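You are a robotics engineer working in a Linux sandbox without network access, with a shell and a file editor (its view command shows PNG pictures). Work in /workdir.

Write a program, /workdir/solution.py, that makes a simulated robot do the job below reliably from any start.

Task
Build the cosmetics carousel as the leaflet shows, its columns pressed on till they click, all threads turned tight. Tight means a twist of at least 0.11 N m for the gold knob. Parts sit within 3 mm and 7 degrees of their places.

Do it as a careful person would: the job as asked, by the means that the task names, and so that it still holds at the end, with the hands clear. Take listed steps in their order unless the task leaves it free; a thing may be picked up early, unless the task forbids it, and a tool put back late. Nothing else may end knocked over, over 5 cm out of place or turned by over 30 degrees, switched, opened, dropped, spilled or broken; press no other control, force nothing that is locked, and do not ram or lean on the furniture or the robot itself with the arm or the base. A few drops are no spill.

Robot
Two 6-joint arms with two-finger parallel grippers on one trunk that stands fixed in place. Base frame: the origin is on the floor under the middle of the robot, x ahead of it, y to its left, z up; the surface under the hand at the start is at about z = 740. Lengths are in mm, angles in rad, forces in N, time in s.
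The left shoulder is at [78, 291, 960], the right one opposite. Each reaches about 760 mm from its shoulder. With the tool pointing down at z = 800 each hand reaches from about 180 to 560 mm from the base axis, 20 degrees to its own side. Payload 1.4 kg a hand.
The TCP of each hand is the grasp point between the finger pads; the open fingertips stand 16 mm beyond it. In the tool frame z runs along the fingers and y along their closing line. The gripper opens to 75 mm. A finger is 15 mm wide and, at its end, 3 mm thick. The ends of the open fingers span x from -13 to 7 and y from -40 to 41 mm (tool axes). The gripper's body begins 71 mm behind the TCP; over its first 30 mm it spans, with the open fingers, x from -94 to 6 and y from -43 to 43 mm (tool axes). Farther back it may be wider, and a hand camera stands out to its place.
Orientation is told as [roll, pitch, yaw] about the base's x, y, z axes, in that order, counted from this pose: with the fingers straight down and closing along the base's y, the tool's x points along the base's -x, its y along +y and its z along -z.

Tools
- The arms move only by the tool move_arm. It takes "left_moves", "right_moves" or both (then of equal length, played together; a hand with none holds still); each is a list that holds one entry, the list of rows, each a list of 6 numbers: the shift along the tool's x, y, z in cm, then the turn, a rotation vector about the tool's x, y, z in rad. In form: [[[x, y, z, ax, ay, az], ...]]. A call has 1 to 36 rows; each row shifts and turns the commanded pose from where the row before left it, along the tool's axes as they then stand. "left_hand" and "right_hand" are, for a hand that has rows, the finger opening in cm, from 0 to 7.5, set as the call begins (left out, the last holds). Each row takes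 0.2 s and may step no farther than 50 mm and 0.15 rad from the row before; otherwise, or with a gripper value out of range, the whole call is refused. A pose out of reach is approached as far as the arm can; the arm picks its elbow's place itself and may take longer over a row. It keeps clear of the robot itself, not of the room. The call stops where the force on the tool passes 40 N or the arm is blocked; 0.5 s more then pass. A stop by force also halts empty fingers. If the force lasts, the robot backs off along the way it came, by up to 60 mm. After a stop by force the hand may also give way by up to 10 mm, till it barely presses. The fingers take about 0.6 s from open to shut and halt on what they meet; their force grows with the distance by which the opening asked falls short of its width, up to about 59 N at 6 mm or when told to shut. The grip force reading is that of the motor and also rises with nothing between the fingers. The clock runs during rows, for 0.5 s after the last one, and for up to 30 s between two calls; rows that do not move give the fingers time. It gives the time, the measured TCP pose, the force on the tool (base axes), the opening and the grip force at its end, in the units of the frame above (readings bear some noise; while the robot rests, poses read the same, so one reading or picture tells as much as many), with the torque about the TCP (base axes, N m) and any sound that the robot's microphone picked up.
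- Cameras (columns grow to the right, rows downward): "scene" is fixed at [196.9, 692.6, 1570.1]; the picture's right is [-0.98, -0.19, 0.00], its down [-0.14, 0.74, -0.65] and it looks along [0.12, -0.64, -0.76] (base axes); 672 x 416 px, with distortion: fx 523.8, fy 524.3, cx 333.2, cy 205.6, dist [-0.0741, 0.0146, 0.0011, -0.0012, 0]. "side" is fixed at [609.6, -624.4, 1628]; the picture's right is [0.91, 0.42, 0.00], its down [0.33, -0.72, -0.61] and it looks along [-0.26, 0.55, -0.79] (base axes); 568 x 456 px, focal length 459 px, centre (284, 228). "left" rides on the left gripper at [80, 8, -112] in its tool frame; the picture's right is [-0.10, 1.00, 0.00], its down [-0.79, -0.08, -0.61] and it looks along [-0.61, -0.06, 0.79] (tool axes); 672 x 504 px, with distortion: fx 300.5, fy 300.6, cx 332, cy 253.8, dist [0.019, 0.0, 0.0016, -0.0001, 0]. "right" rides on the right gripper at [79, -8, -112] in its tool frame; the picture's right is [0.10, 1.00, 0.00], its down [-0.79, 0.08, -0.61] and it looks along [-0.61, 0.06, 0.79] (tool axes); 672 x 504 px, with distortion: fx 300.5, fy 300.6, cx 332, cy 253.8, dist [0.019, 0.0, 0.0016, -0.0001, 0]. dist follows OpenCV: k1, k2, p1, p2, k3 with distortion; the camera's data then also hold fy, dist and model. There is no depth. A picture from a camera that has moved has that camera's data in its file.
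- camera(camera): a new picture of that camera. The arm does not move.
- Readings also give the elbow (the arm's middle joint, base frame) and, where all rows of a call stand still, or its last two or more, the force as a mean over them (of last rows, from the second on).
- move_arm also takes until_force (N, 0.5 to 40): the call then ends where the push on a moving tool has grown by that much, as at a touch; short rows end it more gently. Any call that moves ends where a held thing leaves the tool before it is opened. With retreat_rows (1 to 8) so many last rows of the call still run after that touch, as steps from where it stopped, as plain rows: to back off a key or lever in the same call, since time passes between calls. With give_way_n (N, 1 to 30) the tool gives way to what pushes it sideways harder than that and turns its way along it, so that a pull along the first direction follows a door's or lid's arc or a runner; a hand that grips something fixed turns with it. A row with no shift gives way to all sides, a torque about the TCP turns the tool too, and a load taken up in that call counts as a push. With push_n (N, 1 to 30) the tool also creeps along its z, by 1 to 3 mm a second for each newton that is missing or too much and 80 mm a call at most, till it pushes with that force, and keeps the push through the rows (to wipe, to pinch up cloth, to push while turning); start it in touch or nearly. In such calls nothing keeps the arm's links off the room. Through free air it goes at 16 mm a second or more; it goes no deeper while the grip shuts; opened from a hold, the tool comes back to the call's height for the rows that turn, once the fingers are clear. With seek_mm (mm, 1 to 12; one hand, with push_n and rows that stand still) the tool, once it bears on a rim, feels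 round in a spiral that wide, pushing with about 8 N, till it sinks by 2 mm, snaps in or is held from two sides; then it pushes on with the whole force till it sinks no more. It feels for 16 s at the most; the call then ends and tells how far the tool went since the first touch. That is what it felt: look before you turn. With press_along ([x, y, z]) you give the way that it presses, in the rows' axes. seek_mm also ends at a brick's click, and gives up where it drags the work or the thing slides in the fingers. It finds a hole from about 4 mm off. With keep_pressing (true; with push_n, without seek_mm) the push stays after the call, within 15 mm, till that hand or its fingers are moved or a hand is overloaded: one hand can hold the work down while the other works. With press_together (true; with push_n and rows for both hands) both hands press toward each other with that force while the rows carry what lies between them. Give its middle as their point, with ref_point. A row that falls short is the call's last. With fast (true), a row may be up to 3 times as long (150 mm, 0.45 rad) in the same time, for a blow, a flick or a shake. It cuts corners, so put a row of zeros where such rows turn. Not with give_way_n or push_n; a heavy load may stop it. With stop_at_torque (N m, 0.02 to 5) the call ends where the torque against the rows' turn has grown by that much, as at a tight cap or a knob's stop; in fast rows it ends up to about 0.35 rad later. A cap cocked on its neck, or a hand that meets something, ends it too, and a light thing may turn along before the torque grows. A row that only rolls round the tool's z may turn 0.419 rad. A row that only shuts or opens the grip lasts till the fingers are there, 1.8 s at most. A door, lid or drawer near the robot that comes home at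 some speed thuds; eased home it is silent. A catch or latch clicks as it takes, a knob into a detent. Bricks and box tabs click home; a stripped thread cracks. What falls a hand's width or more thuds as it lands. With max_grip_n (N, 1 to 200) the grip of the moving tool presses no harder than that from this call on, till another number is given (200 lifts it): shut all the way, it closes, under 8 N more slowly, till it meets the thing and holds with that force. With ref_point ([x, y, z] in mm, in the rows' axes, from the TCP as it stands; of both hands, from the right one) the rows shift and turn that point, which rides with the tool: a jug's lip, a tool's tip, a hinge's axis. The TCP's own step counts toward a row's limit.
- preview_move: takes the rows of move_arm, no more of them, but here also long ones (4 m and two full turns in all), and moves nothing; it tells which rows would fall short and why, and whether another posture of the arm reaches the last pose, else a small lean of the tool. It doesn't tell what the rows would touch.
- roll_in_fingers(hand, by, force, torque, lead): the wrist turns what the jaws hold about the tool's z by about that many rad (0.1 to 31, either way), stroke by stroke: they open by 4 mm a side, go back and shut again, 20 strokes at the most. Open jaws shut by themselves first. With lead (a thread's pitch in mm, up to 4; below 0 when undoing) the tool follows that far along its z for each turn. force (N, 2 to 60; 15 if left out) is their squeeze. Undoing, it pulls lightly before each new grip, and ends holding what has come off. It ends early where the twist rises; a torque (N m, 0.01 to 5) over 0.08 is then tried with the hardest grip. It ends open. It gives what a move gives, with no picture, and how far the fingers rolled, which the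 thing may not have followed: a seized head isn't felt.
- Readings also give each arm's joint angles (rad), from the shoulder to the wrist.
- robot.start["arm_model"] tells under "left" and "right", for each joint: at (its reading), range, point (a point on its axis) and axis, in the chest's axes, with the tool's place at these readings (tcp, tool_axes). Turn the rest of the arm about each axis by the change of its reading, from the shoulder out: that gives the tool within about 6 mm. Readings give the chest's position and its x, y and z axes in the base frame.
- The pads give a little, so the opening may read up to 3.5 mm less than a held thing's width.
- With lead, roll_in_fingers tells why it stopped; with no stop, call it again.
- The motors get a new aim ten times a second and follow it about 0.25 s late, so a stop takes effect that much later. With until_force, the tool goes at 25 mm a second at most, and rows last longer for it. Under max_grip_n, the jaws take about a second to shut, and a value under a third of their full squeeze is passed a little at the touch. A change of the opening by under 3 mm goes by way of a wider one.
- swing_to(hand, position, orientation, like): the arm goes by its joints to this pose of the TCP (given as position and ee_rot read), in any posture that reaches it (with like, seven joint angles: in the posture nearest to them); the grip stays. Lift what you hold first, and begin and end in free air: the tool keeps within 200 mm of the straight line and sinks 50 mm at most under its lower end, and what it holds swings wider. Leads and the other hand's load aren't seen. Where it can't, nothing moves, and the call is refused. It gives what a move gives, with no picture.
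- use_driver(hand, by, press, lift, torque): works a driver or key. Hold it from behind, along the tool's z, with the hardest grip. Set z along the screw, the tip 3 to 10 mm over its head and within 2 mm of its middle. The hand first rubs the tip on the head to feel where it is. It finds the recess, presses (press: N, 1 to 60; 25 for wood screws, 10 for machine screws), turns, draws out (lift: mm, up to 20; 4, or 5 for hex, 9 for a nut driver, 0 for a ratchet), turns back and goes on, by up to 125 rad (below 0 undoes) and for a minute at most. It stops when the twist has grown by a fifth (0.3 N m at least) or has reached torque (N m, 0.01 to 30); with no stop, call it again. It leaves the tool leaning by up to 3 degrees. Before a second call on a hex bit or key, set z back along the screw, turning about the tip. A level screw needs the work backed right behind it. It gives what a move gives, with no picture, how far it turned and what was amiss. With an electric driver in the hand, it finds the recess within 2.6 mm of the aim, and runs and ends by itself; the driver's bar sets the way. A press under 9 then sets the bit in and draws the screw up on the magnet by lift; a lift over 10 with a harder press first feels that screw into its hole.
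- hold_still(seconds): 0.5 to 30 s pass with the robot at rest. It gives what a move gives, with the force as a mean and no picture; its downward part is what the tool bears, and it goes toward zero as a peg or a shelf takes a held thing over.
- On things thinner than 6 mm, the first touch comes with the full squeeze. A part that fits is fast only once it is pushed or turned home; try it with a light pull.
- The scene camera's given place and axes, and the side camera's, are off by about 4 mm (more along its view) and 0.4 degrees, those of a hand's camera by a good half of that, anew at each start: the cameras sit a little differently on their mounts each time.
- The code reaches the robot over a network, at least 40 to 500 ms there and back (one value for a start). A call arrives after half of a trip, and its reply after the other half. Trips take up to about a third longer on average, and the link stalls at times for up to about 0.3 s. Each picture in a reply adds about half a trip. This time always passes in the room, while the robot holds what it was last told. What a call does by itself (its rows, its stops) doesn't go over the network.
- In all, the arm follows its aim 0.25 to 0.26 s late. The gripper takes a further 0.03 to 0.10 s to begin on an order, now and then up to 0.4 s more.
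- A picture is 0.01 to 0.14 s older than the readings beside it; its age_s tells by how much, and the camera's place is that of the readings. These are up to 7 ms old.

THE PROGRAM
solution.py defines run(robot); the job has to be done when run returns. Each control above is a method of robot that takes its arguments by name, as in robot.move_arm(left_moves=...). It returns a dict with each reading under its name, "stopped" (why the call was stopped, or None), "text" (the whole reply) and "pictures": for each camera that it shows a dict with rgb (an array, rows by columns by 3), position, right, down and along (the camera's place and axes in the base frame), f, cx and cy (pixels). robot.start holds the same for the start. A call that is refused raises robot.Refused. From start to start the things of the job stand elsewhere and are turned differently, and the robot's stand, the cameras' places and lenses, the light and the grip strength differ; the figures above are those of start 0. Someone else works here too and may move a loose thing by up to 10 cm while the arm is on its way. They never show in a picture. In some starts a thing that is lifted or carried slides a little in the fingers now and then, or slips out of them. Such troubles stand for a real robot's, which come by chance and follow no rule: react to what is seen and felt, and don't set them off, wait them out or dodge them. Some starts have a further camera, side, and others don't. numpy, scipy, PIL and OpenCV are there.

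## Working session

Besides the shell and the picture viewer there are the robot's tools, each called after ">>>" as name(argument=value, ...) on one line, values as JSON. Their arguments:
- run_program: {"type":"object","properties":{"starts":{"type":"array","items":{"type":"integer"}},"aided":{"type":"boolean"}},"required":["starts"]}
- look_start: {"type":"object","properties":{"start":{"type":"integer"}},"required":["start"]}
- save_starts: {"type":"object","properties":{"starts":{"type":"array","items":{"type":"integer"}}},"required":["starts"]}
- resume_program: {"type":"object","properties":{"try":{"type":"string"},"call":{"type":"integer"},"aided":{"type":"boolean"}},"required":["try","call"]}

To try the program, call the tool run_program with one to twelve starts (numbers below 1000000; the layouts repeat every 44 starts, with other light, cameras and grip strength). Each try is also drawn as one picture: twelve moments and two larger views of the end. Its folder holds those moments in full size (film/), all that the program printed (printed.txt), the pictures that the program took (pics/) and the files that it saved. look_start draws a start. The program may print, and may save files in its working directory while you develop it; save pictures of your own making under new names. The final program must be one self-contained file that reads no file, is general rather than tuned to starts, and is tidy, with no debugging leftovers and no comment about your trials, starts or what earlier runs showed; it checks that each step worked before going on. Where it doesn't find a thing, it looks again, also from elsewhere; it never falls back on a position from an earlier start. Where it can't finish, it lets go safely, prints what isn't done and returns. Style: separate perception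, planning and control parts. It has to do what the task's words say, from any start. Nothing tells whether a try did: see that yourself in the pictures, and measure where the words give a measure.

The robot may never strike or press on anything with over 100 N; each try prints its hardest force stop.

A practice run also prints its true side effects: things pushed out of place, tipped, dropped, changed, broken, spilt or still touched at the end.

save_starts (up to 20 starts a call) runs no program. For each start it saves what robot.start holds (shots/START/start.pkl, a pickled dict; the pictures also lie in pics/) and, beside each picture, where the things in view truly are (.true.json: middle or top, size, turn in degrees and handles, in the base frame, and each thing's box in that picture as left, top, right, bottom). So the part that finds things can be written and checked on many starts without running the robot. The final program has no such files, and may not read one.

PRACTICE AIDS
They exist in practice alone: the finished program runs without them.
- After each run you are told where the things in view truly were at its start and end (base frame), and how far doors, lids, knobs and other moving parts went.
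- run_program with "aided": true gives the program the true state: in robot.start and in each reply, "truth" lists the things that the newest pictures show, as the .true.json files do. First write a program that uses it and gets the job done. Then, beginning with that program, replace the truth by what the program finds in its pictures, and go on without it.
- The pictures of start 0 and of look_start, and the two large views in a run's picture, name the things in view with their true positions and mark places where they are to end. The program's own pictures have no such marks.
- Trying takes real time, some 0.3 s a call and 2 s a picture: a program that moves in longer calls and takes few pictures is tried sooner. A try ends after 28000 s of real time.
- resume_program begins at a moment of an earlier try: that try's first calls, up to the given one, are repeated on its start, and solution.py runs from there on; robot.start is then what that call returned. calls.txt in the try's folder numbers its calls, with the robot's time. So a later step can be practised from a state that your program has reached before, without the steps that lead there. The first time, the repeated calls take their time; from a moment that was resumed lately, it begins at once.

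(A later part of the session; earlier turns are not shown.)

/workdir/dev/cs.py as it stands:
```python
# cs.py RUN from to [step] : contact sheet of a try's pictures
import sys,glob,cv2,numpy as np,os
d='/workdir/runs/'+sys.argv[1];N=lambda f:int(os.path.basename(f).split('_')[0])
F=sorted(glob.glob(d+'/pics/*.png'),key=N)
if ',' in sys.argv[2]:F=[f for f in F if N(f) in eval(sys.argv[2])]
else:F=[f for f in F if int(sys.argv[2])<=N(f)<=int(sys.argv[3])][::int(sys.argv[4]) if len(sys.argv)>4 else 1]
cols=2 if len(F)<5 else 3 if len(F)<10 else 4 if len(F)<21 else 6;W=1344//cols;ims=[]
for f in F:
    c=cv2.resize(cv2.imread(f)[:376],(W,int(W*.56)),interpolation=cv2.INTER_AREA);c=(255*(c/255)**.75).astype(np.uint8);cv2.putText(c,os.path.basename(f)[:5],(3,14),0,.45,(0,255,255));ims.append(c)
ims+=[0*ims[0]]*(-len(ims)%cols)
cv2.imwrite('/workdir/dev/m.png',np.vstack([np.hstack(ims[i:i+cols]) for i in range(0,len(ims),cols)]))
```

>>> run_program(starts=[35204,35206,35209,35211,35213,35216,35222,35223,35228,35234,35238,35241])

```text
start 35204: the program ran to its end; ended at 1477 s after 696 calls; force stops 0; side effects: none; picture: runs/027_start35204/film.png
truly, at the start (base frame, mm): carousel foot middle [473.0, -184.0, 766.0], turned -88.0 degrees; glide ring middle [450.0, -366.0, 752.0], turned -6.0 degrees; large round tray middle [533.0, 63.0, 764.0], turned -88.0 degrees; medium round tray middle [582.0, -504.0, 764.0], turned -94.0 degrees; small round tray middle [354.0, 86.0, 764.0], turned -88.0 degrees; brush plate middle [383.0, -500.0, 763.0], turned -138.0 degrees; tall divider middle [336.0, -24.0, 781.0], turned 2.0 degrees; tall divider middle [338.0, -58.0, 781.0], turned 2.0 degrees; tall divider middle [339.0, -92.0, 781.0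], turned 2.0 degrees; tall divider middle [340.0, -126.0, 781.0], turned 2.0 degrees; low divider middle [345.0, -234.0, 769.0], turned 2.0 degrees; low divider middle [346.0, -268.0, 769.0], turned 2.0 degrees; low divider middle [348.0, -302.0, 769.0], turned 2.0 degrees; low divider middle [349.0, -336.0, 769.0], turned 2.0 degrees; long bamboo column middle [512.0, -299.0, 787.0], turned -85.0 degrees; short bamboo column middle [645.0, -128.0, 772.0], turned -50.0 degrees
truly, at the end (base frame, mm): carousel foot middle [473.0, -184.0, 766.0], turned -88.0 degrees; glide ring middle [474.0, -185.0, 768.0], turned 30.0 degrees; large round tray middle [474.0, -184.0, 788.0], turned -86.0 degrees; medium round tray middle [474.0, -184.0, 875.0], turned -86.0 degrees; small round tray middle [474.0, -183.0, 931.0], turned -174.0 degrees; brush plate middle [474.0, -183.0, 986.0], turned -84.0 degrees; tall divider middle [470.0, -135.0, 805.0], turned 94.0 degrees; tall divider middle [524.0, -180.0, 805.0], turned 4.0 degrees; tall divider middle [478.0, -233.0, 805.0], turned -86.0 degrees; tall divider middle [424.0, -188.0, 805.0], turned 4.0 degrees; low divider middle [435.0, -187.0, 879.0], turned 4.0 degrees; low divider middle [514.0, -181.0, 879.0], turned 4.0 degrees; low divider middle [477.0, -223.0, 879.0], turned -86.0 degrees; low divider middle [471.0, -145.0, 879.0], turned -86.0 degrees; long bamboo column middle [474.0, -184.0, 832.0], turned -86.0 degrees; short bamboo column middle [474.0, -183.0, 959.0], turned -84.0 degrees
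The carousel is built: its columns have clicked and the knob is tight.

start 35206: the program ran to its end; ended at 1763 s after 796 calls; force stops 0; side effects: none; picture: runs/027_start35206/film.png
truly, at the start (base frame, mm): carousel foot middle [462.0, -101.0, 766.0], turned -91.0 degrees; glide ring middle [421.0, -240.0, 752.0], turned 13.0 degrees; large round tray middle [553.0, 216.0, 764.0], turned 79.0 degrees; medium round tray middle [563.0, -313.0, 764.0], turned 21.0 degrees; small round tray middle [324.0, 233.0, 764.0], turned 159.0 degrees; brush plate middle [358.0, -418.0, 763.0], turned 170.0 degrees; tall divider middle [333.0, 66.0, 781.0], turned -1.0 degrees; tall divider middle [333.0, 32.0, 781.0], turned -1.0 degrees; tall divider middle [332.0, -2.0, 781.0], turned -1.0 degrees; tall divider middle [332.0, -36.0, 781.0], turned -1.0 degrees; low divider middle [331.0, -144.0, 769.0], turned -1.0 degrees; low divider middle [331.0, -178.0, 769.0], turned -1.0 degrees; low divider middle [331.0, -212.0, 769.0], turned -1.0 degrees; low divider middle [330.0, -246.0, 769.0], turned -1.0 degrees; long bamboo column middle [667.0, 46.0, 779.0], turned -9.0 degrees; short bamboo column middle [625.0, 72.0, 772.0], turned 50.0 degrees
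truly, at the end (base frame, mm): carousel foot middle [462.0, -101.0, 766.0], turned -91.0 degrees; glide ring middle [461.0, -101.0, 768.0], turned 33.0 degrees; large round tray middle [462.0, -101.0, 788.0], turned 3.0 degrees; medium round tray middle [462.0, -101.0, 875.0], turned 3.0 degrees; small round tray middle [462.0, -101.0, 931.0], turned 92.0 degrees; brush plate middle [463.0, -101.0, 986.0], turned -178.0 degrees; tall divider middle [459.0, -51.0, 805.0], turned 93.0 degrees; tall divider middle [513.0, -98.0, 805.0], turned 3.0 degrees; tall divider middle [464.0, -149.0, 805.0], turned 93.0 degrees; tall divider middle [411.0, -103.0, 805.0], turned 3.0 degrees; low divider middle [423.0, -103.0, 879.0], turned 3.0 degrees; low divider middle [501.0, -99.0, 879.0], turned 3.0 degrees; low divider middle [464.0, -141.0, 879.0], turned -87.0 degrees; low divider middle [460.0, -62.0, 879.0], turned -87.0 degrees; long bamboo column middle [462.0, -101.0, 832.0], turned -87.0 degrees; short bamboo column middle [462.0, -101.0, 959.0], turned 2.0 degrees
The carousel is built: its columns have clicked and the knob is tight.

start 35209: the program ran to its end; ended at 1487 s after 722 calls; force stops 0; side effects: none; picture: runs/027_start35209/film.png
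truly, at the start (base frame, mm): carousel foot middle [370.0, -157.0, 766.0], turned -91.0 degrees; glide ring middle [386.0, -282.0, 752.0], turned -122.0 degrees; large round tray middle [463.0, 67.0, 764.0], turned 75.0 degrees; medium round tray middle [453.0, -414.0, 764.0], turned -91.0 degrees; small round tray middle [260.0, 215.0, 763.0], turned 134.0 degrees; brush plate middle [298.0, -446.0, 763.0], turned 150.0 degrees; tall divider middle [244.0, 12.0, 781.0], turned -1.0 degrees; tall divider middle [243.0, -22.0, 781.0], turned -1.0 degrees; tall divider middle [242.0, -56.0, 781.0], turned -1.0 degrees; tall divider middle [241.0, -90.0, 781.0], turned -1.0 degrees; low divider middle [239.0, -198.0, 769.0], turned -1.0 degrees; low divider middle [238.0, -232.0, 769.0], turned -1.0 degrees; low divider middle [237.0, -266.0, 769.0], turned -1.0 degrees; low divider middle [236.0, -300.0, 769.0], turned -1.0 degrees; long bamboo column middle [319.0, -5.0, 787.0], turned -14.0 degrees; short bamboo column middle [470.0, -97.0, 772.0], turned 172.0 degrees
truly, at the end (base frame, mm): carousel foot middle [370.0, -157.0, 766.0], turned -91.0 degrees; glide ring middle [370.0, -157.0, 768.0], turned -21.0 degrees; large round tray middle [370.0, -157.0, 788.0], turned 13.0 degrees; medium round tray middle [370.0, -157.0, 875.0], turned 14.0 degrees; small round tray middle [370.0, -157.0, 931.0], turned 13.0 degrees; brush plate middle [370.0, -157.0, 986.0], turned -166.0 degrees; tall divider middle [419.0, -145.0, 805.0], turned 13.0 degrees; tall divider middle [323.0, -168.0, 805.0], turned 13.0 degrees; tall divider middle [381.0, -205.0, 805.0], turned 103.0 degrees; tall divider middle [359.0, -109.0, 805.0], turned 103.0 degrees; low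 divider middle [333.0, -166.0, 879.0], turned 13.0 degrees; low divider middle [380.0, -195.0, 879.0], turned 104.0 degrees; low divider middle [361.0, -119.0, 879.0], turned 104.0 degrees; low divider middle [408.0, -147.0, 879.0], turned 14.0 degrees; long bamboo column middle [370.0, -157.0, 832.0], turned 102.0 degrees; short bamboo column middle [370.0, -157.0, 903.0], turned 104.0 degrees
Trying again: the right arm stopped: stopped in row 10 (right hand): the held thing left the tool; the commanded pose is now the measured one.
Trying again: the left arm stopped: stopped in row 10 (left hand): the held thing left the tool; the commanded pose is now the measured one.
Trying again: the long column has slipped.
The carousel is built: its columns have clicked and the knob is tight.

start 35211: the program ran to its end; ended at 1516 s after 771 calls; force stops 0; side effects: none; picture: runs/027_start35211/film.png
truly, at the start (base frame, mm): carousel foot middle [467.0, -139.0, 766.0], turned -89.0 degrees; glide ring middle [429.0, -259.0, 752.0], turned 102.0 degrees; large round tray middle [552.0, 177.0, 764.0], turned -150.0 degrees; medium round tray middle [582.0, -418.0, 764.0], turned 115.0 degrees; small round tray middle [309.0, 177.0, 764.0], turned 91.0 degrees; brush plate middle [339.0, -460.0, 763.0], turned 80.0 degrees; tall divider middle [334.0, 25.0, 781.0], turned 1.0 degrees; tall divider middle [334.0, -9.0, 781.0], turned 1.0 degrees; tall divider middle [335.0, -43.0, 781.0], turned 1.0 degrees; tall divider middle [336.0, -77.0, 781.0], turned 1.0 degrees; low divider middle [338.0, -185.0, 769.0], turned 1.0 degrees; low divider middle [338.0, -219.0, 769.0], turned 1.0 degrees; low divider middle [339.0, -253.0, 769.0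], turned 1.0 degrees; low divider middle [339.0, -287.0, 769.0], turned 1.0 degrees; long bamboo column middle [606.0, -143.0, 787.0], turned -86.0 degrees; short bamboo column middle [423.0, 20.0, 772.0], turned 127.0 degrees
truly, at the end (base frame, mm): carousel foot middle [467.0, -139.0, 766.0], turned -89.0 degrees; large round tray middle [467.0, -140.0, 788.0], turned 106.0 degrees; medium round tray middle [467.0, -140.0, 875.0], turned 106.0 degrees; small round tray middle [468.0, -140.0, 931.0], turned 16.0 degrees; brush plate middle [467.0, -141.0, 986.0], turned -163.0 degrees; tall divider middle [454.0, -93.0, 805.0], turned 106.0 degrees; tall divider middle [516.0, -125.0, 805.0], turned 16.0 degrees; tall divider middle [481.0, -186.0, 805.0], turned -74.0 degrees; tall divider middle [420.0, -153.0, 805.0], turned 16.0 degrees; low divider middle [430.0, -151.0, 879.0], turned 16.0 degrees; low divider middle [505.0, -129.0, 879.0], turned 16.0 degrees; low divider middle [478.0, -177.0, 879.0], turned -74.0 degrees; low divider middle [457.0, -103.0, 879.0], turned -74.0 degrees; long bamboo column middle [467.0, -140.0, 832.0], turned -74.0 degrees; short bamboo column middle [468.0, -140.0, 959.0], turned 107.0 degrees; short bamboo column middle [467.0, -140.0, 903.0], turned -74.0 degrees
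Stopped: the short column does not sit in its place. Not done: 1 x short column, 1 x brush plate, 1 x gold knob.

start 35213: the program ran to its end; ended at 1653 s after 746 calls; force stops 0; side effects: none; picture: runs/027_start35213/film.png
truly, at the start (base frame, mm): carousel foot middle [465.0, -130.0, 766.0], turned -90.0 degrees; glide ring middle [533.0, -263.0, 752.0], turned 144.0 degrees; large round tray middle [556.0, 159.0, 764.0], turned 93.0 degrees; medium round tray middle [535.0, -422.0, 764.0], turned -80.0 degrees; small round tray middle [367.0, 180.0, 764.0], turned 23.0 degrees; brush plate middle [329.0, -412.0, 763.0], turned 123.0 degrees; tall divider middle [335.0, 36.0, 781.0], turned 0.0 degrees; tall divider middle [335.0, 2.0, 781.0], turned 0.0 degrees; tall divider middle [335.0, -32.0, 781.0], turned 0.0 degrees; tall divider middle [335.0, -66.0, 781.0], turned 0.0 degrees; low divider middle [335.0, -174.0, 769.0], turned 0.0 degrees; low divider middle [335.0, -208.0, 769.0], turned 0.0 degrees; low divider middle [335.0, -242.0, 769.0], turned 0.0 degrees; low divider middle [335.0, -276.0, 769.0], turned 0.0 degrees; long bamboo column middle [509.0, -4.0, 787.0], turned -117.0 degrees; short bamboo column middle [425.0, -23.0, 772.0], turned 137.0 degrees
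truly, at the end (base frame, mm): carousel foot middle [465.0, -130.0, 766.0], turned -90.0 degrees; glide ring middle [465.0, -130.0, 768.0], turned 138.0 degrees; large round tray middle [465.0, -130.0, 788.0], turned 7.0 degrees; medium round tray middle [464.0, -130.0, 875.0], turned -85.0 degrees; small round tray middle [465.0, -131.0, 931.0], turned 5.0 degrees; brush plate middle [465.0, -131.0, 986.0], turned -175.0 degrees; tall divider middle [515.0, -124.0, 805.0], turned 6.0 degrees; tall divider middle [459.0, -81.0, 805.0], turned 97.0 degrees; tall divider middle [470.0, -179.0, 805.0], turned 97.0 degrees; tall divider middle [414.0, -136.0, 805.0], turned 7.0 degrees; low divider middle [426.0, -134.0, 879.0], turned 5.0 degrees; low divider middle [504.0, -126.0, 879.0], turned 5.0 degrees; low divider middle [468.0, -169.0, 879.0], turned -85.0 degrees; low divider middle [461.0, -92.0, 879.0], turned -85.0 degrees; long bamboo column middle [465.0, -130.0, 832.0], turned -173.0 degrees; short bamboo column middle [464.0, -130.0, 903.0], turned -85.0 degrees
Trying again: the right arm stopped: stopped in row 9 (right hand): the held thing left the tool; the commanded pose is now the measured one.
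The carousel is built: its columns have clicked and the knob is tight.

start 35216: the program ran to its end; ended at 1538 s after 760 calls; force stops 0; side effects: none; picture: runs/027_start35216/film.png
truly, at the start (base frame, mm): carousel foot middle [423.0, -119.0, 766.0], turned 6.0 degrees; glide ring middle [344.0, -340.0, 752.0], turned -166.0 degrees; large round tray middle [499.0, 134.0, 764.0], turned -88.0 degrees; medium round tray middle [531.0, -428.0, 764.0], turned -153.0 degrees; small round tray middle [299.0, 181.0, 764.0], turned 73.0 degrees; brush plate middle [354.0, -463.0, 763.0], turned 17.0 degrees; tall divider middle [278.0, 37.0, 781.0], turned 2.0 degrees; tall divider middle [279.0, 3.0, 781.0], turned 2.0 degrees; tall divider middle [280.0, -31.0, 781.0], turned 2.0 degrees; tall divider middle [281.0, -65.0, 781.0], turned 2.0 degrees; low divider middle [285.0, -173.0, 769.0], turned 2.0 degrees; low divider middle [286.0, -207.0, 769.0], turned 2.0 degrees; low divider middle [287.0, -241.0, 769.0], turned 2.0 degrees; low divider middle [288.0, -275.0, 769.0], turned 2.0 degrees; long bamboo column middle [452.0, -302.0, 787.0], turned -115.0 degrees; short bamboo column middle [619.0, -179.0, 753.0], turned -57.0 degrees
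truly, at the end (base frame, mm): carousel foot middle [423.0, -119.0, 766.0], turned 6.0 degrees; large round tray middle [424.0, -119.0, 788.0], turned -179.0 degrees; medium round tray middle [424.0, -119.0, 875.0], turned 179.0 degrees; small round tray middle [424.0, -119.0, 931.0], turned 0.0 degrees; brush plate middle [424.0, -119.0, 986.0], turned 89.0 degrees; tall divider middle [423.0, -70.0, 805.0], turned 90.0 degrees; tall divider middle [475.0, -118.0, 805.0], turned 0.0 degrees; tall divider middle [424.0, -168.0, 805.0], turned 91.0 degrees; tall divider middle [373.0, -119.0, 805.0], turned 0.0 degrees; low divider middle [385.0, -118.0, 879.0], turned -1.0 degrees; low divider middle [423.0, -159.0, 879.0], turned 89.0 degrees; low divider middle [463.0, -120.0, 879.0], turned -1.0 degrees; low divider middle [425.0, -80.0, 879.0], turned 89.0 degrees; long bamboo column middle [424.0, -119.0, 832.0], turned -90.0 degrees; short bamboo column middle [424.0, -119.0, 959.0], turned 0.0 degrees; short bamboo column middle [424.0, -119.0, 903.0], turned 180.0 degrees
Trying again: the gold knob is not where it was.
Trying again: the gold knob is not where it was.
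The carousel is built: its columns have clicked and the knob is tight.

start 35222: the program ran to its end; ended at 1686 s after 895 calls; force stops 0; side effects: none; picture: runs/027_start35222/film.png
truly, at the start (base frame, mm): carousel foot middle [575.0, -153.0, 766.0], turned -90.0 degrees; glide ring middle [540.0, -308.0, 752.0], turned -90.0 degrees; large round tray middle [644.0, 92.0, 764.0], turned -90.0 degrees; medium round tray middle [665.0, -408.0, 764.0], turned -90.0 degrees; small round tray middle [453.0, 190.0, 764.0], turned 146.0 degrees; brush plate middle [448.0, -466.0, 763.0], turned -41.0 degrees; tall divider middle [445.0, 12.0, 781.0], turned 0.0 degrees; tall divider middle [445.0, -22.0, 781.0], turned 0.0 degrees; tall divider middle [445.0, -56.0, 781.0], turned 0.0 degrees; tall divider middle [445.0, -90.0, 781.0], turned 0.0 degrees; low divider middle [445.0, -198.0, 769.0], turned 0.0 degrees; low divider middle [445.0, -232.0, 769.0], turned 0.0 degrees; low divider middle [445.0, -266.0, 769.0], turned 0.0 degrees; low divider middle [445.0, -300.0, 769.0], turned 0.0 degrees; long bamboo column middle [487.0, 75.0, 787.0], turned 111.0 degrees; short bamboo column middle [695.0, -299.0, 772.0], turned 74.0 degrees
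truly, at the end (base frame, mm): carousel foot middle [575.0, -153.0, 766.0], turned -90.0 degrees; glide ring middle [575.0, -154.0, 768.0], turned -63.0 degrees; large round tray middle [575.0, -153.0, 788.0], turned 139.0 degrees; medium round tray middle [575.0, -154.0, 875.0], turned -42.0 degrees; small round tray middle [575.0, -154.0, 931.0], turned 138.0 degrees; brush plate middle [575.0, -154.0, 986.0], turned 47.0 degrees; tall divider middle [608.0, -116.0, 805.0], turned 48.0 degrees; tall divider middle [542.0, -190.0, 805.0], turned 49.0 degrees; tall divider middle [613.0, -187.0, 805.0], turned -41.0 degrees; tall divider middle [539.0, -121.0, 805.0], turned -42.0 degrees; low divider middle [549.0, -183.0, 879.0], turned 48.0 degrees; low divider middle [601.0, -125.0, 879.0], turned 48.0 degrees; low divider middle [546.0, -127.0, 879.0], turned -42.0 degrees; low divider middle [604.0, -180.0, 879.0], turned -42.0 degrees; long bamboo column middle [575.0, -153.0, 832.0], turned 138.0 degrees; short bamboo column middle [575.0, -154.0, 903.0], turned 138.0 degrees
Trying again: the right arm stopped: stopped in row 6 (right hand): the held thing left the tool; the commanded pose is now the measured one.
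The carousel is built: its columns have clicked and the knob is tight.

start 35223: the program ran to its end; ended at 1604 s after 696 calls; force stops 0; side effects: none; picture: runs/027_start35223/film.png
truly, at the start (base frame, mm): carousel foot middle [430.0, -142.0, 766.0], turned -89.0 degrees; glide ring middle [392.0, -279.0, 752.0], turned -170.0 degrees; large round tray middle [490.0, 158.0, 764.0], turned 111.0 degrees; medium round tray middle [525.0, -395.0, 764.0], turned -89.0 degrees; small round tray middle [285.0, 171.0, 764.0], turned -107.0 degrees; brush plate middle [301.0, -456.0, 763.0], turned 158.0 degrees; tall divider middle [296.0, 22.0, 781.0], turned 1.0 degrees; tall divider middle [297.0, -12.0, 781.0], turned 1.0 degrees; tall divider middle [298.0, -46.0, 781.0], turned 1.0 degrees; tall divider middle [298.0, -80.0, 781.0], turned 1.0 degrees; low divider middle [301.0, -188.0, 769.0], turned 1.0 degrees; low divider middle [301.0, -222.0, 769.0], turned 1.0 degrees; low divider middle [302.0, -256.0, 769.0], turned 1.0 degrees; low divider middle [303.0, -290.0, 769.0], turned 1.0 degrees; long bamboo column middle [420.0, -32.0, 787.0], turned 63.0 degrees; short bamboo column middle [323.0, -333.0, 772.0], turned 62.0 degrees
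truly, at the end (base frame, mm): carousel foot middle [430.0, -142.0, 766.0], turned -89.0 degrees; glide ring middle [430.0, -142.0, 768.0], turned -152.0 degrees; large round tray middle [430.0, -142.0, 788.0], turned 78.0 degrees; medium round tray middle [429.0, -142.0, 875.0], turned -102.0 degrees; small round tray middle [429.0, -143.0, 931.0], turned 168.0 degrees; brush plate middle [429.0, -143.0, 986.0], turned -102.0 degrees; tall divider middle [480.0, -152.0, 805.0], turned -12.0 degrees; tall divider middle [440.0, -94.0, 805.0], turned 78.0 degrees; tall divider middle [420.0, -190.0, 805.0], turned 79.0 degrees; tall divider middle [381.0, -132.0, 805.0], turned -12.0 degrees; low divider middle [392.0, -134.0, 879.0], turned -12.0 degrees; low divider middle [421.0, -180.0, 879.0], turned 78.0 degrees; low divider middle [469.0, -151.0, 879.0], turned -12.0 degrees; low divider middle [438.0, -104.0, 879.0], turned 78.0 degrees; long bamboo column middle [430.0, -142.0, 832.0], turned -11.0 degrees; short bamboo column middle [429.0, -143.0, 959.0], turned 78.0 degrees
The carousel is built: its columns have clicked and the knob is tight.

start 35228: the program ran to its end; ended at 1537 s after 789 calls; force stops 0; side effects: none; picture: runs/027_start35228/film.png
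truly, at the start (base frame, mm): carousel foot middle [419.0, 24.0, 766.0], turned -87.0 degrees; glide ring middle [377.0, -389.0, 752.0], turned 92.0 degrees; large round tray middle [490.0, 299.0, 764.0], turned -85.0 degrees; medium round tray middle [531.0, -232.0, 764.0], turned 129.0 degrees; small round tray middle [273.0, 338.0, 764.0], turned -74.0 degrees; brush plate middle [269.0, -272.0, 763.0], turned 66.0 degrees; tall divider middle [285.0, 136.0, 781.0], turned 0.0 degrees; tall divider middle [285.0, 102.0, 781.0], turned 0.0 degrees; tall divider middle [285.0, 68.0, 781.0], turned 0.0 degrees; tall divider middle [285.0, 34.0, 781.0], turned 0.0 degrees; low divider middle [285.0, -74.0, 769.0], turned 0.0 degrees; low divider middle [285.0, -108.0, 769.0], turned 0.0 degrees; low divider middle [285.0, -142.0, 769.0], turned 0.0 degrees; low divider middle [285.0, -176.0, 769.0], turned 0.0 degrees; long bamboo column middle [367.0, 139.0, 787.0], turned -154.0 degrees; short bamboo column middle [555.0, -35.0, 772.0], turned -33.0 degrees
truly, at the end (base frame, mm): carousel foot middle [419.0, 24.0, 766.0], turned -87.0 degrees; glide ring middle [419.0, 24.0, 768.0], turned 150.0 degrees; large round tray middle [419.0, 24.0, 788.0], turned -168.0 degrees; medium round tray middle [419.0, 24.0, 875.0], turned 100.0 degrees; small round tray middle [419.0, 23.0, 931.0], turned -170.0 degrees; brush plate middle [419.0, 23.0, 986.0], turned 9.0 degrees; tall divider middle [429.0, -26.0, 805.0], turned -78.0 degrees; tall divider middle [370.0, 13.0, 805.0], turned 12.0 degrees; tall divider middle [468.0, 34.0, 805.0], turned -168.0 degrees; tall divider middle [409.0, 73.0, 805.0], turned -78.0 degrees; low divider middle [411.0, 64.0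, 879.0], turned -80.0 degrees; low divider middle [457.0, 30.0, 879.0], turned -170.0 degrees; low divider middle [380.0, 17.0, 879.0], turned 10.0 degrees; low divider middle [426.0, -16.0, 879.0], turned -80.0 degrees; long bamboo column middle [419.0, 24.0, 832.0], turned -168.0 degrees; short bamboo column middle [419.0, 24.0, 903.0], turned -80.0 degrees
The carousel is built: its columns have clicked and the knob is tight.

start 35234: the program ran to its end; ended at 1721 s after 910 calls; force stops 0; side effects: none; picture: runs/027_start35234/film.png
truly, at the start (base frame, mm): carousel foot middle [365.0, 12.0, 766.0], turned -90.0 degrees; glide ring middle [329.0, -142.0, 752.0], turned -90.0 degrees; large round tray middle [432.0, 283.0, 764.0], turned -92.0 degrees; medium round tray middle [489.0, -322.0, 764.0], turned 178.0 degrees; small round tray middle [213.0, 279.0, 764.0], turned 107.0 degrees; brush plate middle [327.0, -271.0, 763.0], turned -164.0 degrees; tall divider middle [236.0, 179.0, 781.0], turned 0.0 degrees; tall divider middle [236.0, 145.0, 781.0], turned 0.0 degrees; tall divider middle [236.0, 111.0, 781.0], turned 0.0 degrees; tall divider middle [235.0, 77.0, 781.0], turned 0.0 degrees; low divider middle [234.0, -31.0, 769.0], turned 0.0 degrees; low divider middle [234.0, -65.0, 769.0], turned 0.0 degrees; low divider middle [234.0, -99.0, 769.0], turned 0.0 degrees; low divider middle [234.0, -133.0, 769.0], turned 0.0 degrees; long bamboo column middle [391.0, -91.0, 787.0], turned 112.0 degrees; short bamboo column middle [371.0, 114.0, 772.0], turned -36.0 degrees
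truly, at the end (base frame, mm): carousel foot middle [365.0, 12.0, 766.0], turned -90.0 degrees; glide ring middle [364.0, 12.0, 768.0], turned -91.0 degrees; large round tray middle [365.0, 12.0, 788.0], turned -174.0 degrees; medium round tray middle [364.0, 11.0, 875.0], turned -175.0 degrees; small round tray middle [364.0, 11.0, 931.0], turned 5.0 degrees; brush plate middle [364.0, 11.0, 986.0], turned -175.0 degrees; tall divider middle [414.0, 17.0, 805.0], turned 6.0 degrees; tall divider middle [369.0, -37.0, 805.0], turned -84.0 degrees; tall divider middle [315.0, 7.0, 805.0], turned 6.0 degrees; tall divider middle [360.0, 61.0, 805.0], turned -84.0 degrees; low divider middle [361.0, 51.0, 879.0], turned -85.0 degrees; low divider middle [326.0, 8.0, 879.0], turned 5.0 degrees; low divider middle [404.0, 15.0, 879.0], turned 5.0 degrees; low divider middle [368.0, -28.0, 879.0], turned -85.0 degrees; long bamboo column middle [365.0, 12.0, 832.0], turned 95.0 degrees; short bamboo column middle [364.0, 11.0, 959.0], turned -175.0 degrees
Trying again: the low divider does not go in.
The carousel is built: its columns have clicked and the knob is tight.

start 35238: the program ran to its end; ended at 2514 s after 1405 calls; force stops 5, the hardest at 40 N; side effects: none; picture: runs/027_start35238/film.png
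truly, at the start (base frame, mm): carousel foot middle [583.0, -15.0, 766.0], turned -170.0 degrees; glide ring middle [480.0, -185.0, 752.0], turned -90.0 degrees; large round tray middle [598.0, 254.0, 764.0], turned -139.0 degrees; medium round tray middle [626.0, -293.0, 764.0], turned -122.0 degrees; small round tray middle [398.0, 228.0, 764.0], turned -87.0 degrees; brush plate middle [421.0, -338.0, 763.0], turned -6.0 degrees; tall divider middle [385.0, 136.0, 781.0], turned 0.0 degrees; tall divider middle [385.0, 102.0, 781.0], turned 0.0 degrees; tall divider middle [385.0, 68.0, 781.0], turned 0.0 degrees; tall divider middle [385.0, 34.0, 781.0], turned 0.0 degrees; low divider middle [385.0, -74.0, 769.0], turned 0.0 degrees; low divider middle [385.0, -108.0, 769.0], turned 0.0 degrees; low divider middle [385.0, -142.0, 769.0], turned 0.0 degrees; low divider middle [385.0, -176.0, 769.0], turned 0.0 degrees; long bamboo column middle [565.0, 97.0, 787.0], turned -157.0 degrees; short bamboo column middle [721.0, -153.0, 754.0], turned -173.0 degrees
truly, at the end (base frame, mm): carousel foot middle [583.0, -15.0, 766.0], turned -170.0 degrees; glide ring middle [583.0, -15.0, 768.0], turned -79.0 degrees; large round tray middle [583.0, -15.0, 788.0], turned -151.0 degrees; medium round tray middle [583.0, -15.0, 875.0], turned -153.0 degrees; small round tray middle [583.0, -15.0, 931.0], turned 115.0 degrees; brush plate middle [583.0, -15.0, 986.0], turned 24.0 degrees; tall divider middle [627.0, 10.0, 805.0], turned 29.0 degrees; tall divider middle [541.0, -39.0, 805.0], turned 29.0 degrees; tall divider middle [608.0, -58.0, 805.0], turned -60.0 degrees; tall divider middle [560.0, 27.0, 805.0], turned -61.0 degrees; low divider middle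 [566.0, 20.0, 879.0], turned -63.0 degrees; low divider middle [601.0, -50.0, 879.0], turned -63.0 degrees; low divider middle [547.0, -33.0, 879.0], turned 27.0 degrees; low divider middle [619.0, 3.0, 879.0], turned 27.0 degrees; long bamboo column middle [583.0, -15.0, 832.0], turned -151.0 degrees; short bamboo column middle [583.0, -15.0, 959.0], turned 114.0 degrees
Trying again: the right arm stopped: stopped in row 9 (right hand): the force on the tool passed its limit at 40 N (the readings are from after the stop); the commanded pose is now the measured one.
Trying again: the low divider does not sit in its place.
Trying again: the low divider does not sit in its place.
Trying again: the low divider does not sit in its place.
Trying again: the low divider can't be lined up.
Trying again: the right arm stopped: stopped in row 8 (right hand): the force on the tool passed its limit at 40 N (the readings are from after the stop); the commanded pose is now the measured one.
Trying again: the place of the low divider is out of reach.
Trying again: the fingers did not close on the medium tray.
The carousel is built: its columns have clicked and the knob is tight.

start 35241: the program ran to its end; ended at 1755 s after 869 calls; force stops 0; side effects: none; picture: runs/027_start35241/film.png
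truly, at the start (base frame, mm): carousel foot middle [515.0, -30.0, 766.0], turned -90.0 degrees; glide ring middle [371.0, -243.0, 752.0], turned -133.0 degrees; large round tray middle [581.0, 251.0, 764.0], turned 95.0 degrees; medium round tray middle [642.0, -358.0, 764.0], turned 93.0 degrees; small round tray middle [367.0, 333.0, 764.0], turned 154.0 degrees; brush plate middle [445.0, -360.0, 763.0], turned 9.0 degrees; tall divider middle [385.0, 136.0, 781.0], turned 0.0 degrees; tall divider middle [385.0, 102.0, 781.0], turned 0.0 degrees; tall divider middle [385.0, 68.0, 781.0], turned 0.0 degrees; tall divider middle [385.0, 34.0, 781.0], turned 0.0 degrees; low divider middle [385.0, -74.0, 769.0], turned 0.0 degrees; low divider middle [385.0, -108.0, 769.0], turned 0.0 degrees; low divider middle [385.0, -142.0, 769.0], turned 0.0 degrees; low divider middle [385.0, -176.0, 769.0], turned 0.0 degrees; long bamboo column middle [466.0, 100.0, 787.0], turned -75.0 degrees; short bamboo column middle [715.0, 80.0, 764.0], turned -143.0 degrees
truly, at the end (base frame, mm): carousel foot middle [515.0, -30.0, 766.0], turned -90.0 degrees; glide ring middle [515.0, -30.0, 768.0], turned -123.0 degrees; large round tray middle [515.0, -30.0, 788.0], turned 19.0 degrees; medium round tray middle [515.0, -30.0, 875.0], turned 108.0 degrees; small round tray middle [515.0, -29.0, 931.0], turned 108.0 degrees; brush plate middle [515.0, -30.0, 986.0], turned 18.0 degrees; tall divider middle [531.0, -76.0, 805.0], turned -71.0 degrees; tall divider middle [563.0, -13.0, 805.0], turned 19.0 degrees; tall divider middle [499.0, 17.0, 805.0], turned -71.0 degrees; tall divider middle [469.0, -45.0, 805.0], turned 19.0 degrees; low divider middle [479.0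, -42.0, 879.0], turned 18.0 degrees; low divider middle [552.0, -18.0, 879.0], turned 18.0 degrees; low divider middle [503.0, 7.0, 879.0], turned -72.0 degrees; low divider middle [527.0, -66.0, 879.0], turned -72.0 degrees; long bamboo column middle [515.0, -30.0, 832.0], turned -71.0 degrees; short bamboo column middle [515.0, -29.0, 959.0], turned -162.0 degrees
The carousel is built: its columns have clicked and the knob is tight.
```

```bash
cd /workdir && cat dev/ends.py && python dev/ends.py 027 && cp dev/m.png dev/m2.png; ls runs/027_start35211/pics | grep png | sort -n | tail -14 | tr '\n' ' '; tail -32 runs/027_start35211/calls.txt | awk '{printf "%s:%s:%s ", $1,$2,substr($4,1,1)}'
```

```text
import sys,glob,cv2,numpy as np,os
ims=[]
for d in sorted(glob.glob('/workdir/runs/'+sys.argv[1]+'*')):
    f=sorted(glob.glob(d+'/film/*.png'))[-1];im=cv2.imread(f);F=cv2.GaussianBlur(im.astype(np.float32),(0,0),1)
    P=sorted(glob.glob(d+'/pics/*.png'),key=lambda f:int(os.path.basename(f).split('_')[0]))[-1]
    h,w=im.shape[:2];a=cv2.resize(im[int(.17*h):int(.67*h),int(.27*w):int(.27*w)+int(.45*h)],(207,230),interpolation=cv2.INTER_CUBIC)
    b=cv2.resize(cv2.imread(P)[:340,130:540][::-1,::-1],(277,230),interpolation=cv2.INTER_AREA)
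    c=np.hstack([a,b]);c=(255*(c/255)**.75).astype(np.uint8);cv2.putText(c,d[-5:],(3,14),0,.5,(0,255,255));ims.append(c)
ims+=[0*ims[0]]*(-len(ims)%3)
cv2.imwrite('/workdir/dev/m.png',np.vstack([np.hstack(ims[i:i+3]) for i in range(0,len(ims),3)]))
744_right.png 751_right.png 769_right.png 779_right.png 782_right.png 785_left.png 792_right.png 801_right.png 806_left.png 811_right.png 814_right.png 817_right.png 822_left.png 825_left.png 740:1446.3:m 741:1447.9:m 742:1449.1:m 743:1450.2:m 744:1452.6:m 745:1452.7:c 746:1453.7:s 747:1457.5:m 748:1458.6:s 749:1465.0:m 750:1465.2:c 751:1466.2:s 752:1472.7:m 753:1473.8:s 754:1477.8:m 755:1477.9:c 756:1479.5:s 757:1484.6:m 758:1484.7:c 759:1486.0:s 760:1490.9:m 761:1491.0:c 762:1492.0:s 763:1496.8:m 764:1497.8:s 765:1504.2:m 766:1504.3:c 767:1505.6:s 768:1508.6:m 769:1508.7:c 770:1509.8:s 771:1516.2:m 
```

View /workdir/dev/m2.png

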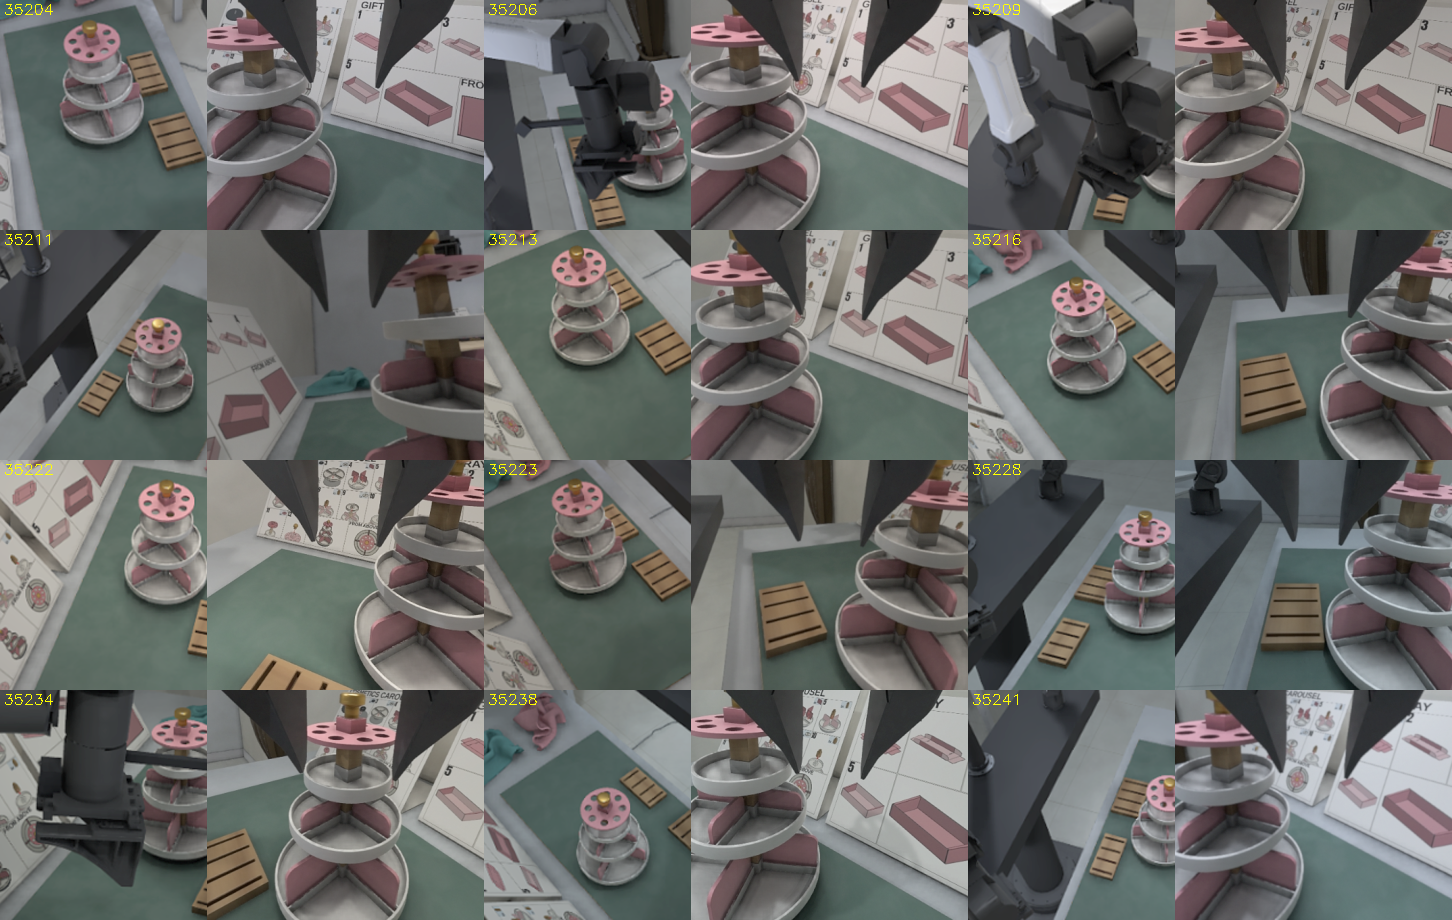

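View /workdir/runs/027_start35211/film.png

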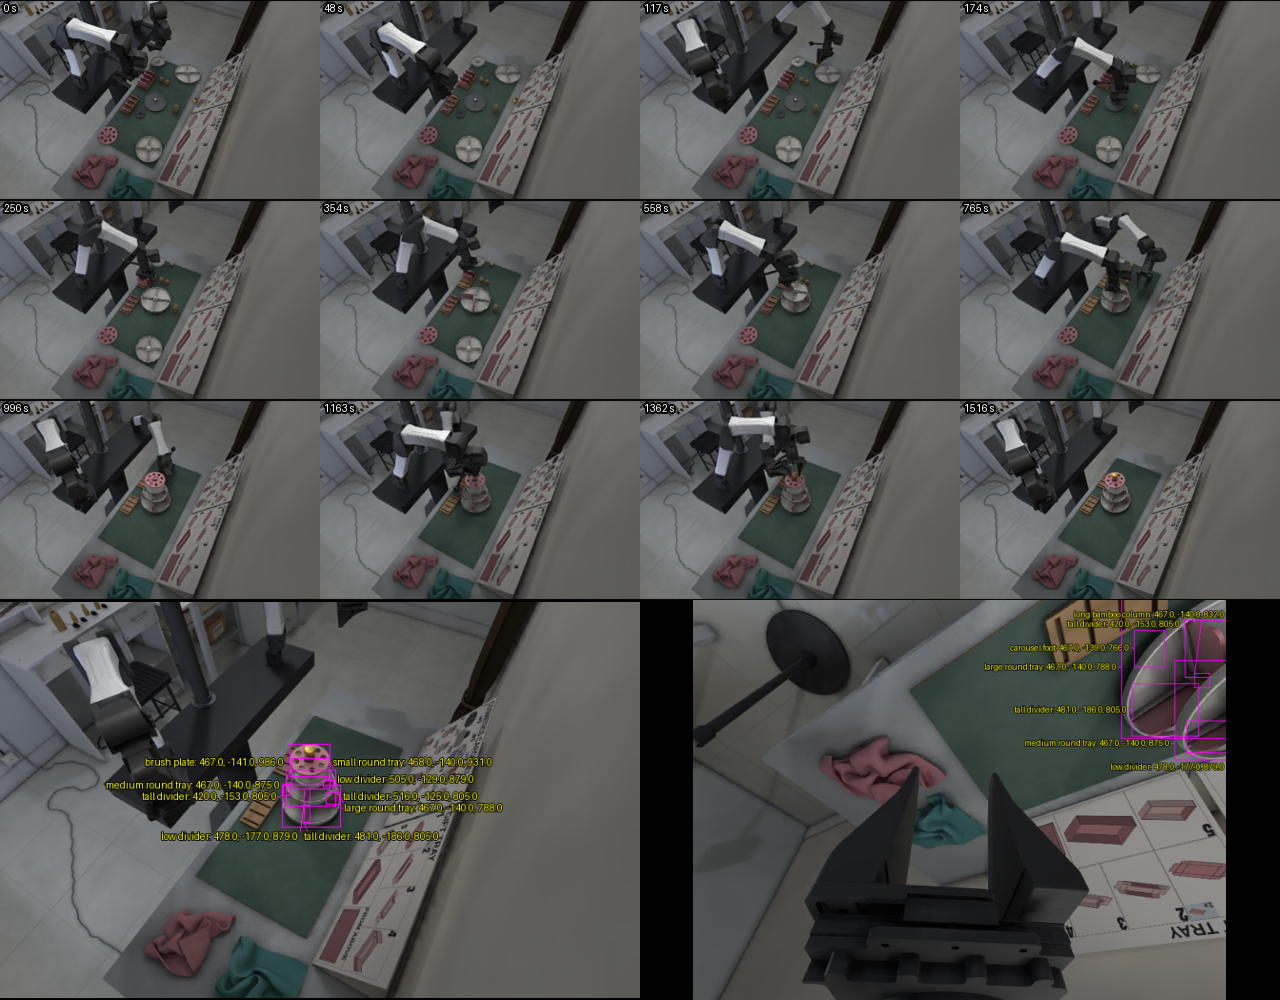

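```bash
cd /workdir && cat > /tmp/k1.py <<'EOF'
import sys,glob,cv2,numpy as np,os,json
ims=[]
N=lambda f:int(os.path.basename(f).split('_')[0])
for d in sorted(glob.glob('/workdir/runs/027*')):
    P=sorted(glob.glob(d+'/pics/*.png'),key=N)
    if d.endswith('35211'):P=P[:-4]
    row=[]
    for f in (P[-5],P[-3]):
        im=cv2.imread(f);c=cv2.resize(im[60:260,232:432][::-1,::-1],(240,240),interpolation=cv2.INTER_CUBIC);c=(255*(c/255)**.7).astype(np.uint8);cv2.putText(c,d[-5:]+':'+os.path.basename(f)[:6],(3,14),0,.45,(0,255,255));row.append(c)
    ims.append(np.hstack(row))
cv2.imwrite('/workdir/dev/m2.png',np.vstack([np.hstack(ims[i:i+3]) for i in range(0,len(ims),3)]))
EOF
python /tmp/k1.py; python dev/cs.py 027_start35211 "(806,811,814,817,822,825)"
```

```text
(no output)
```

View /workdir/dev/m2.png

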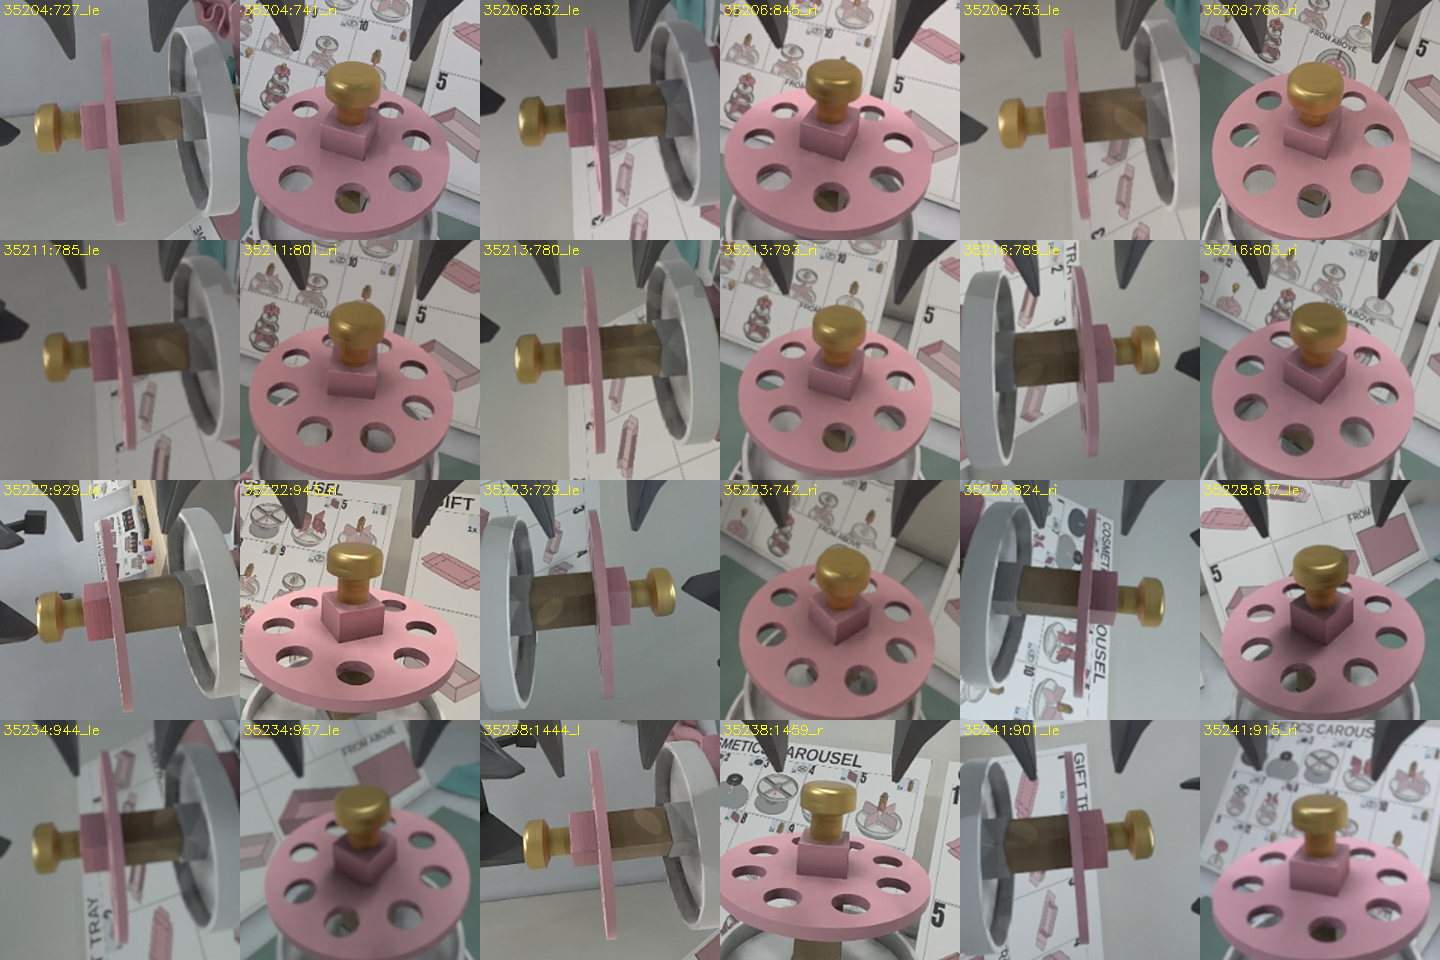

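View /workdir/dev/m.png

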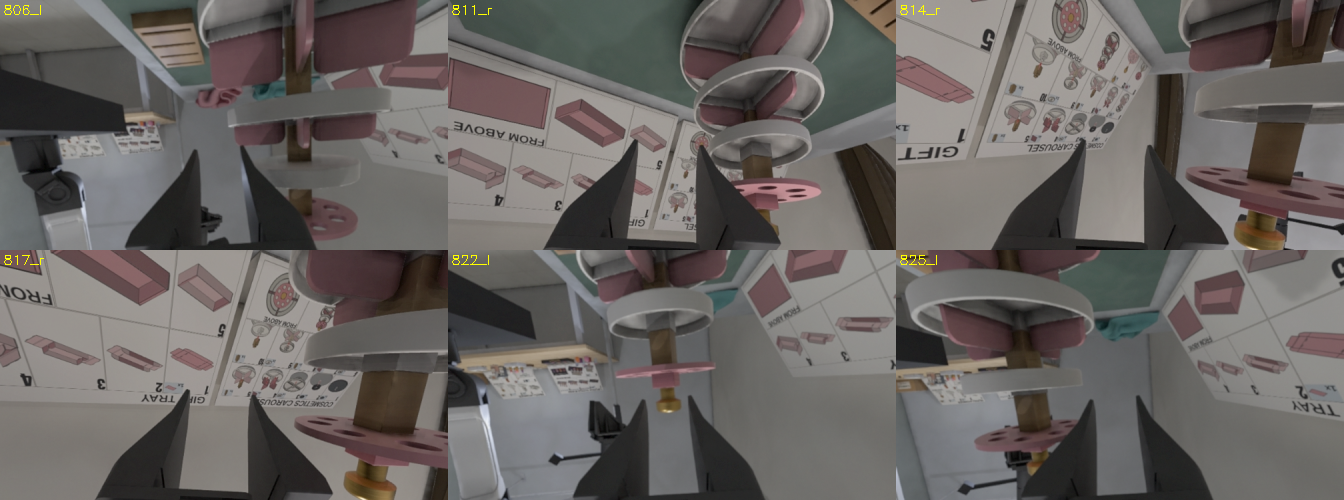

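```bash
cd /workdir && cmp solution.py runs/027_start35241/solution.py && echo "same as the file that ran"; grep -n "^import\|^from" solution.py; echo "--- file access / leftovers:"; grep -n -i -E "\bopen\(|pickle|imwrite|imread|truth|debug|TODO|\.save\(|np\.load" solution.py; echo "--- prints:"; grep -n "print(" solution.py; wc -l solution.py
```

```text
same as the file that ran
7:import itertools
8:from collections import Counter
9:from contextlib import contextmanager, suppress
10:from dataclasses import dataclass, replace
12:import cv2
13:import numpy as np
14:from scipy.sparse.csgraph import dijkstra
15:from scipy.spatial.distance import cdist
16:from scipy.spatial.transform import Rotation
--- file access / leftovers:
--- prints:
2565:                print(f"Trying again: {trouble}.")
2590:        print("The carousel is built: its columns have clicked and the knob is tight.")
2592:        print(f"Stopped: {trouble}. Not done: {job.undone()}.")
2594 solution.py
```

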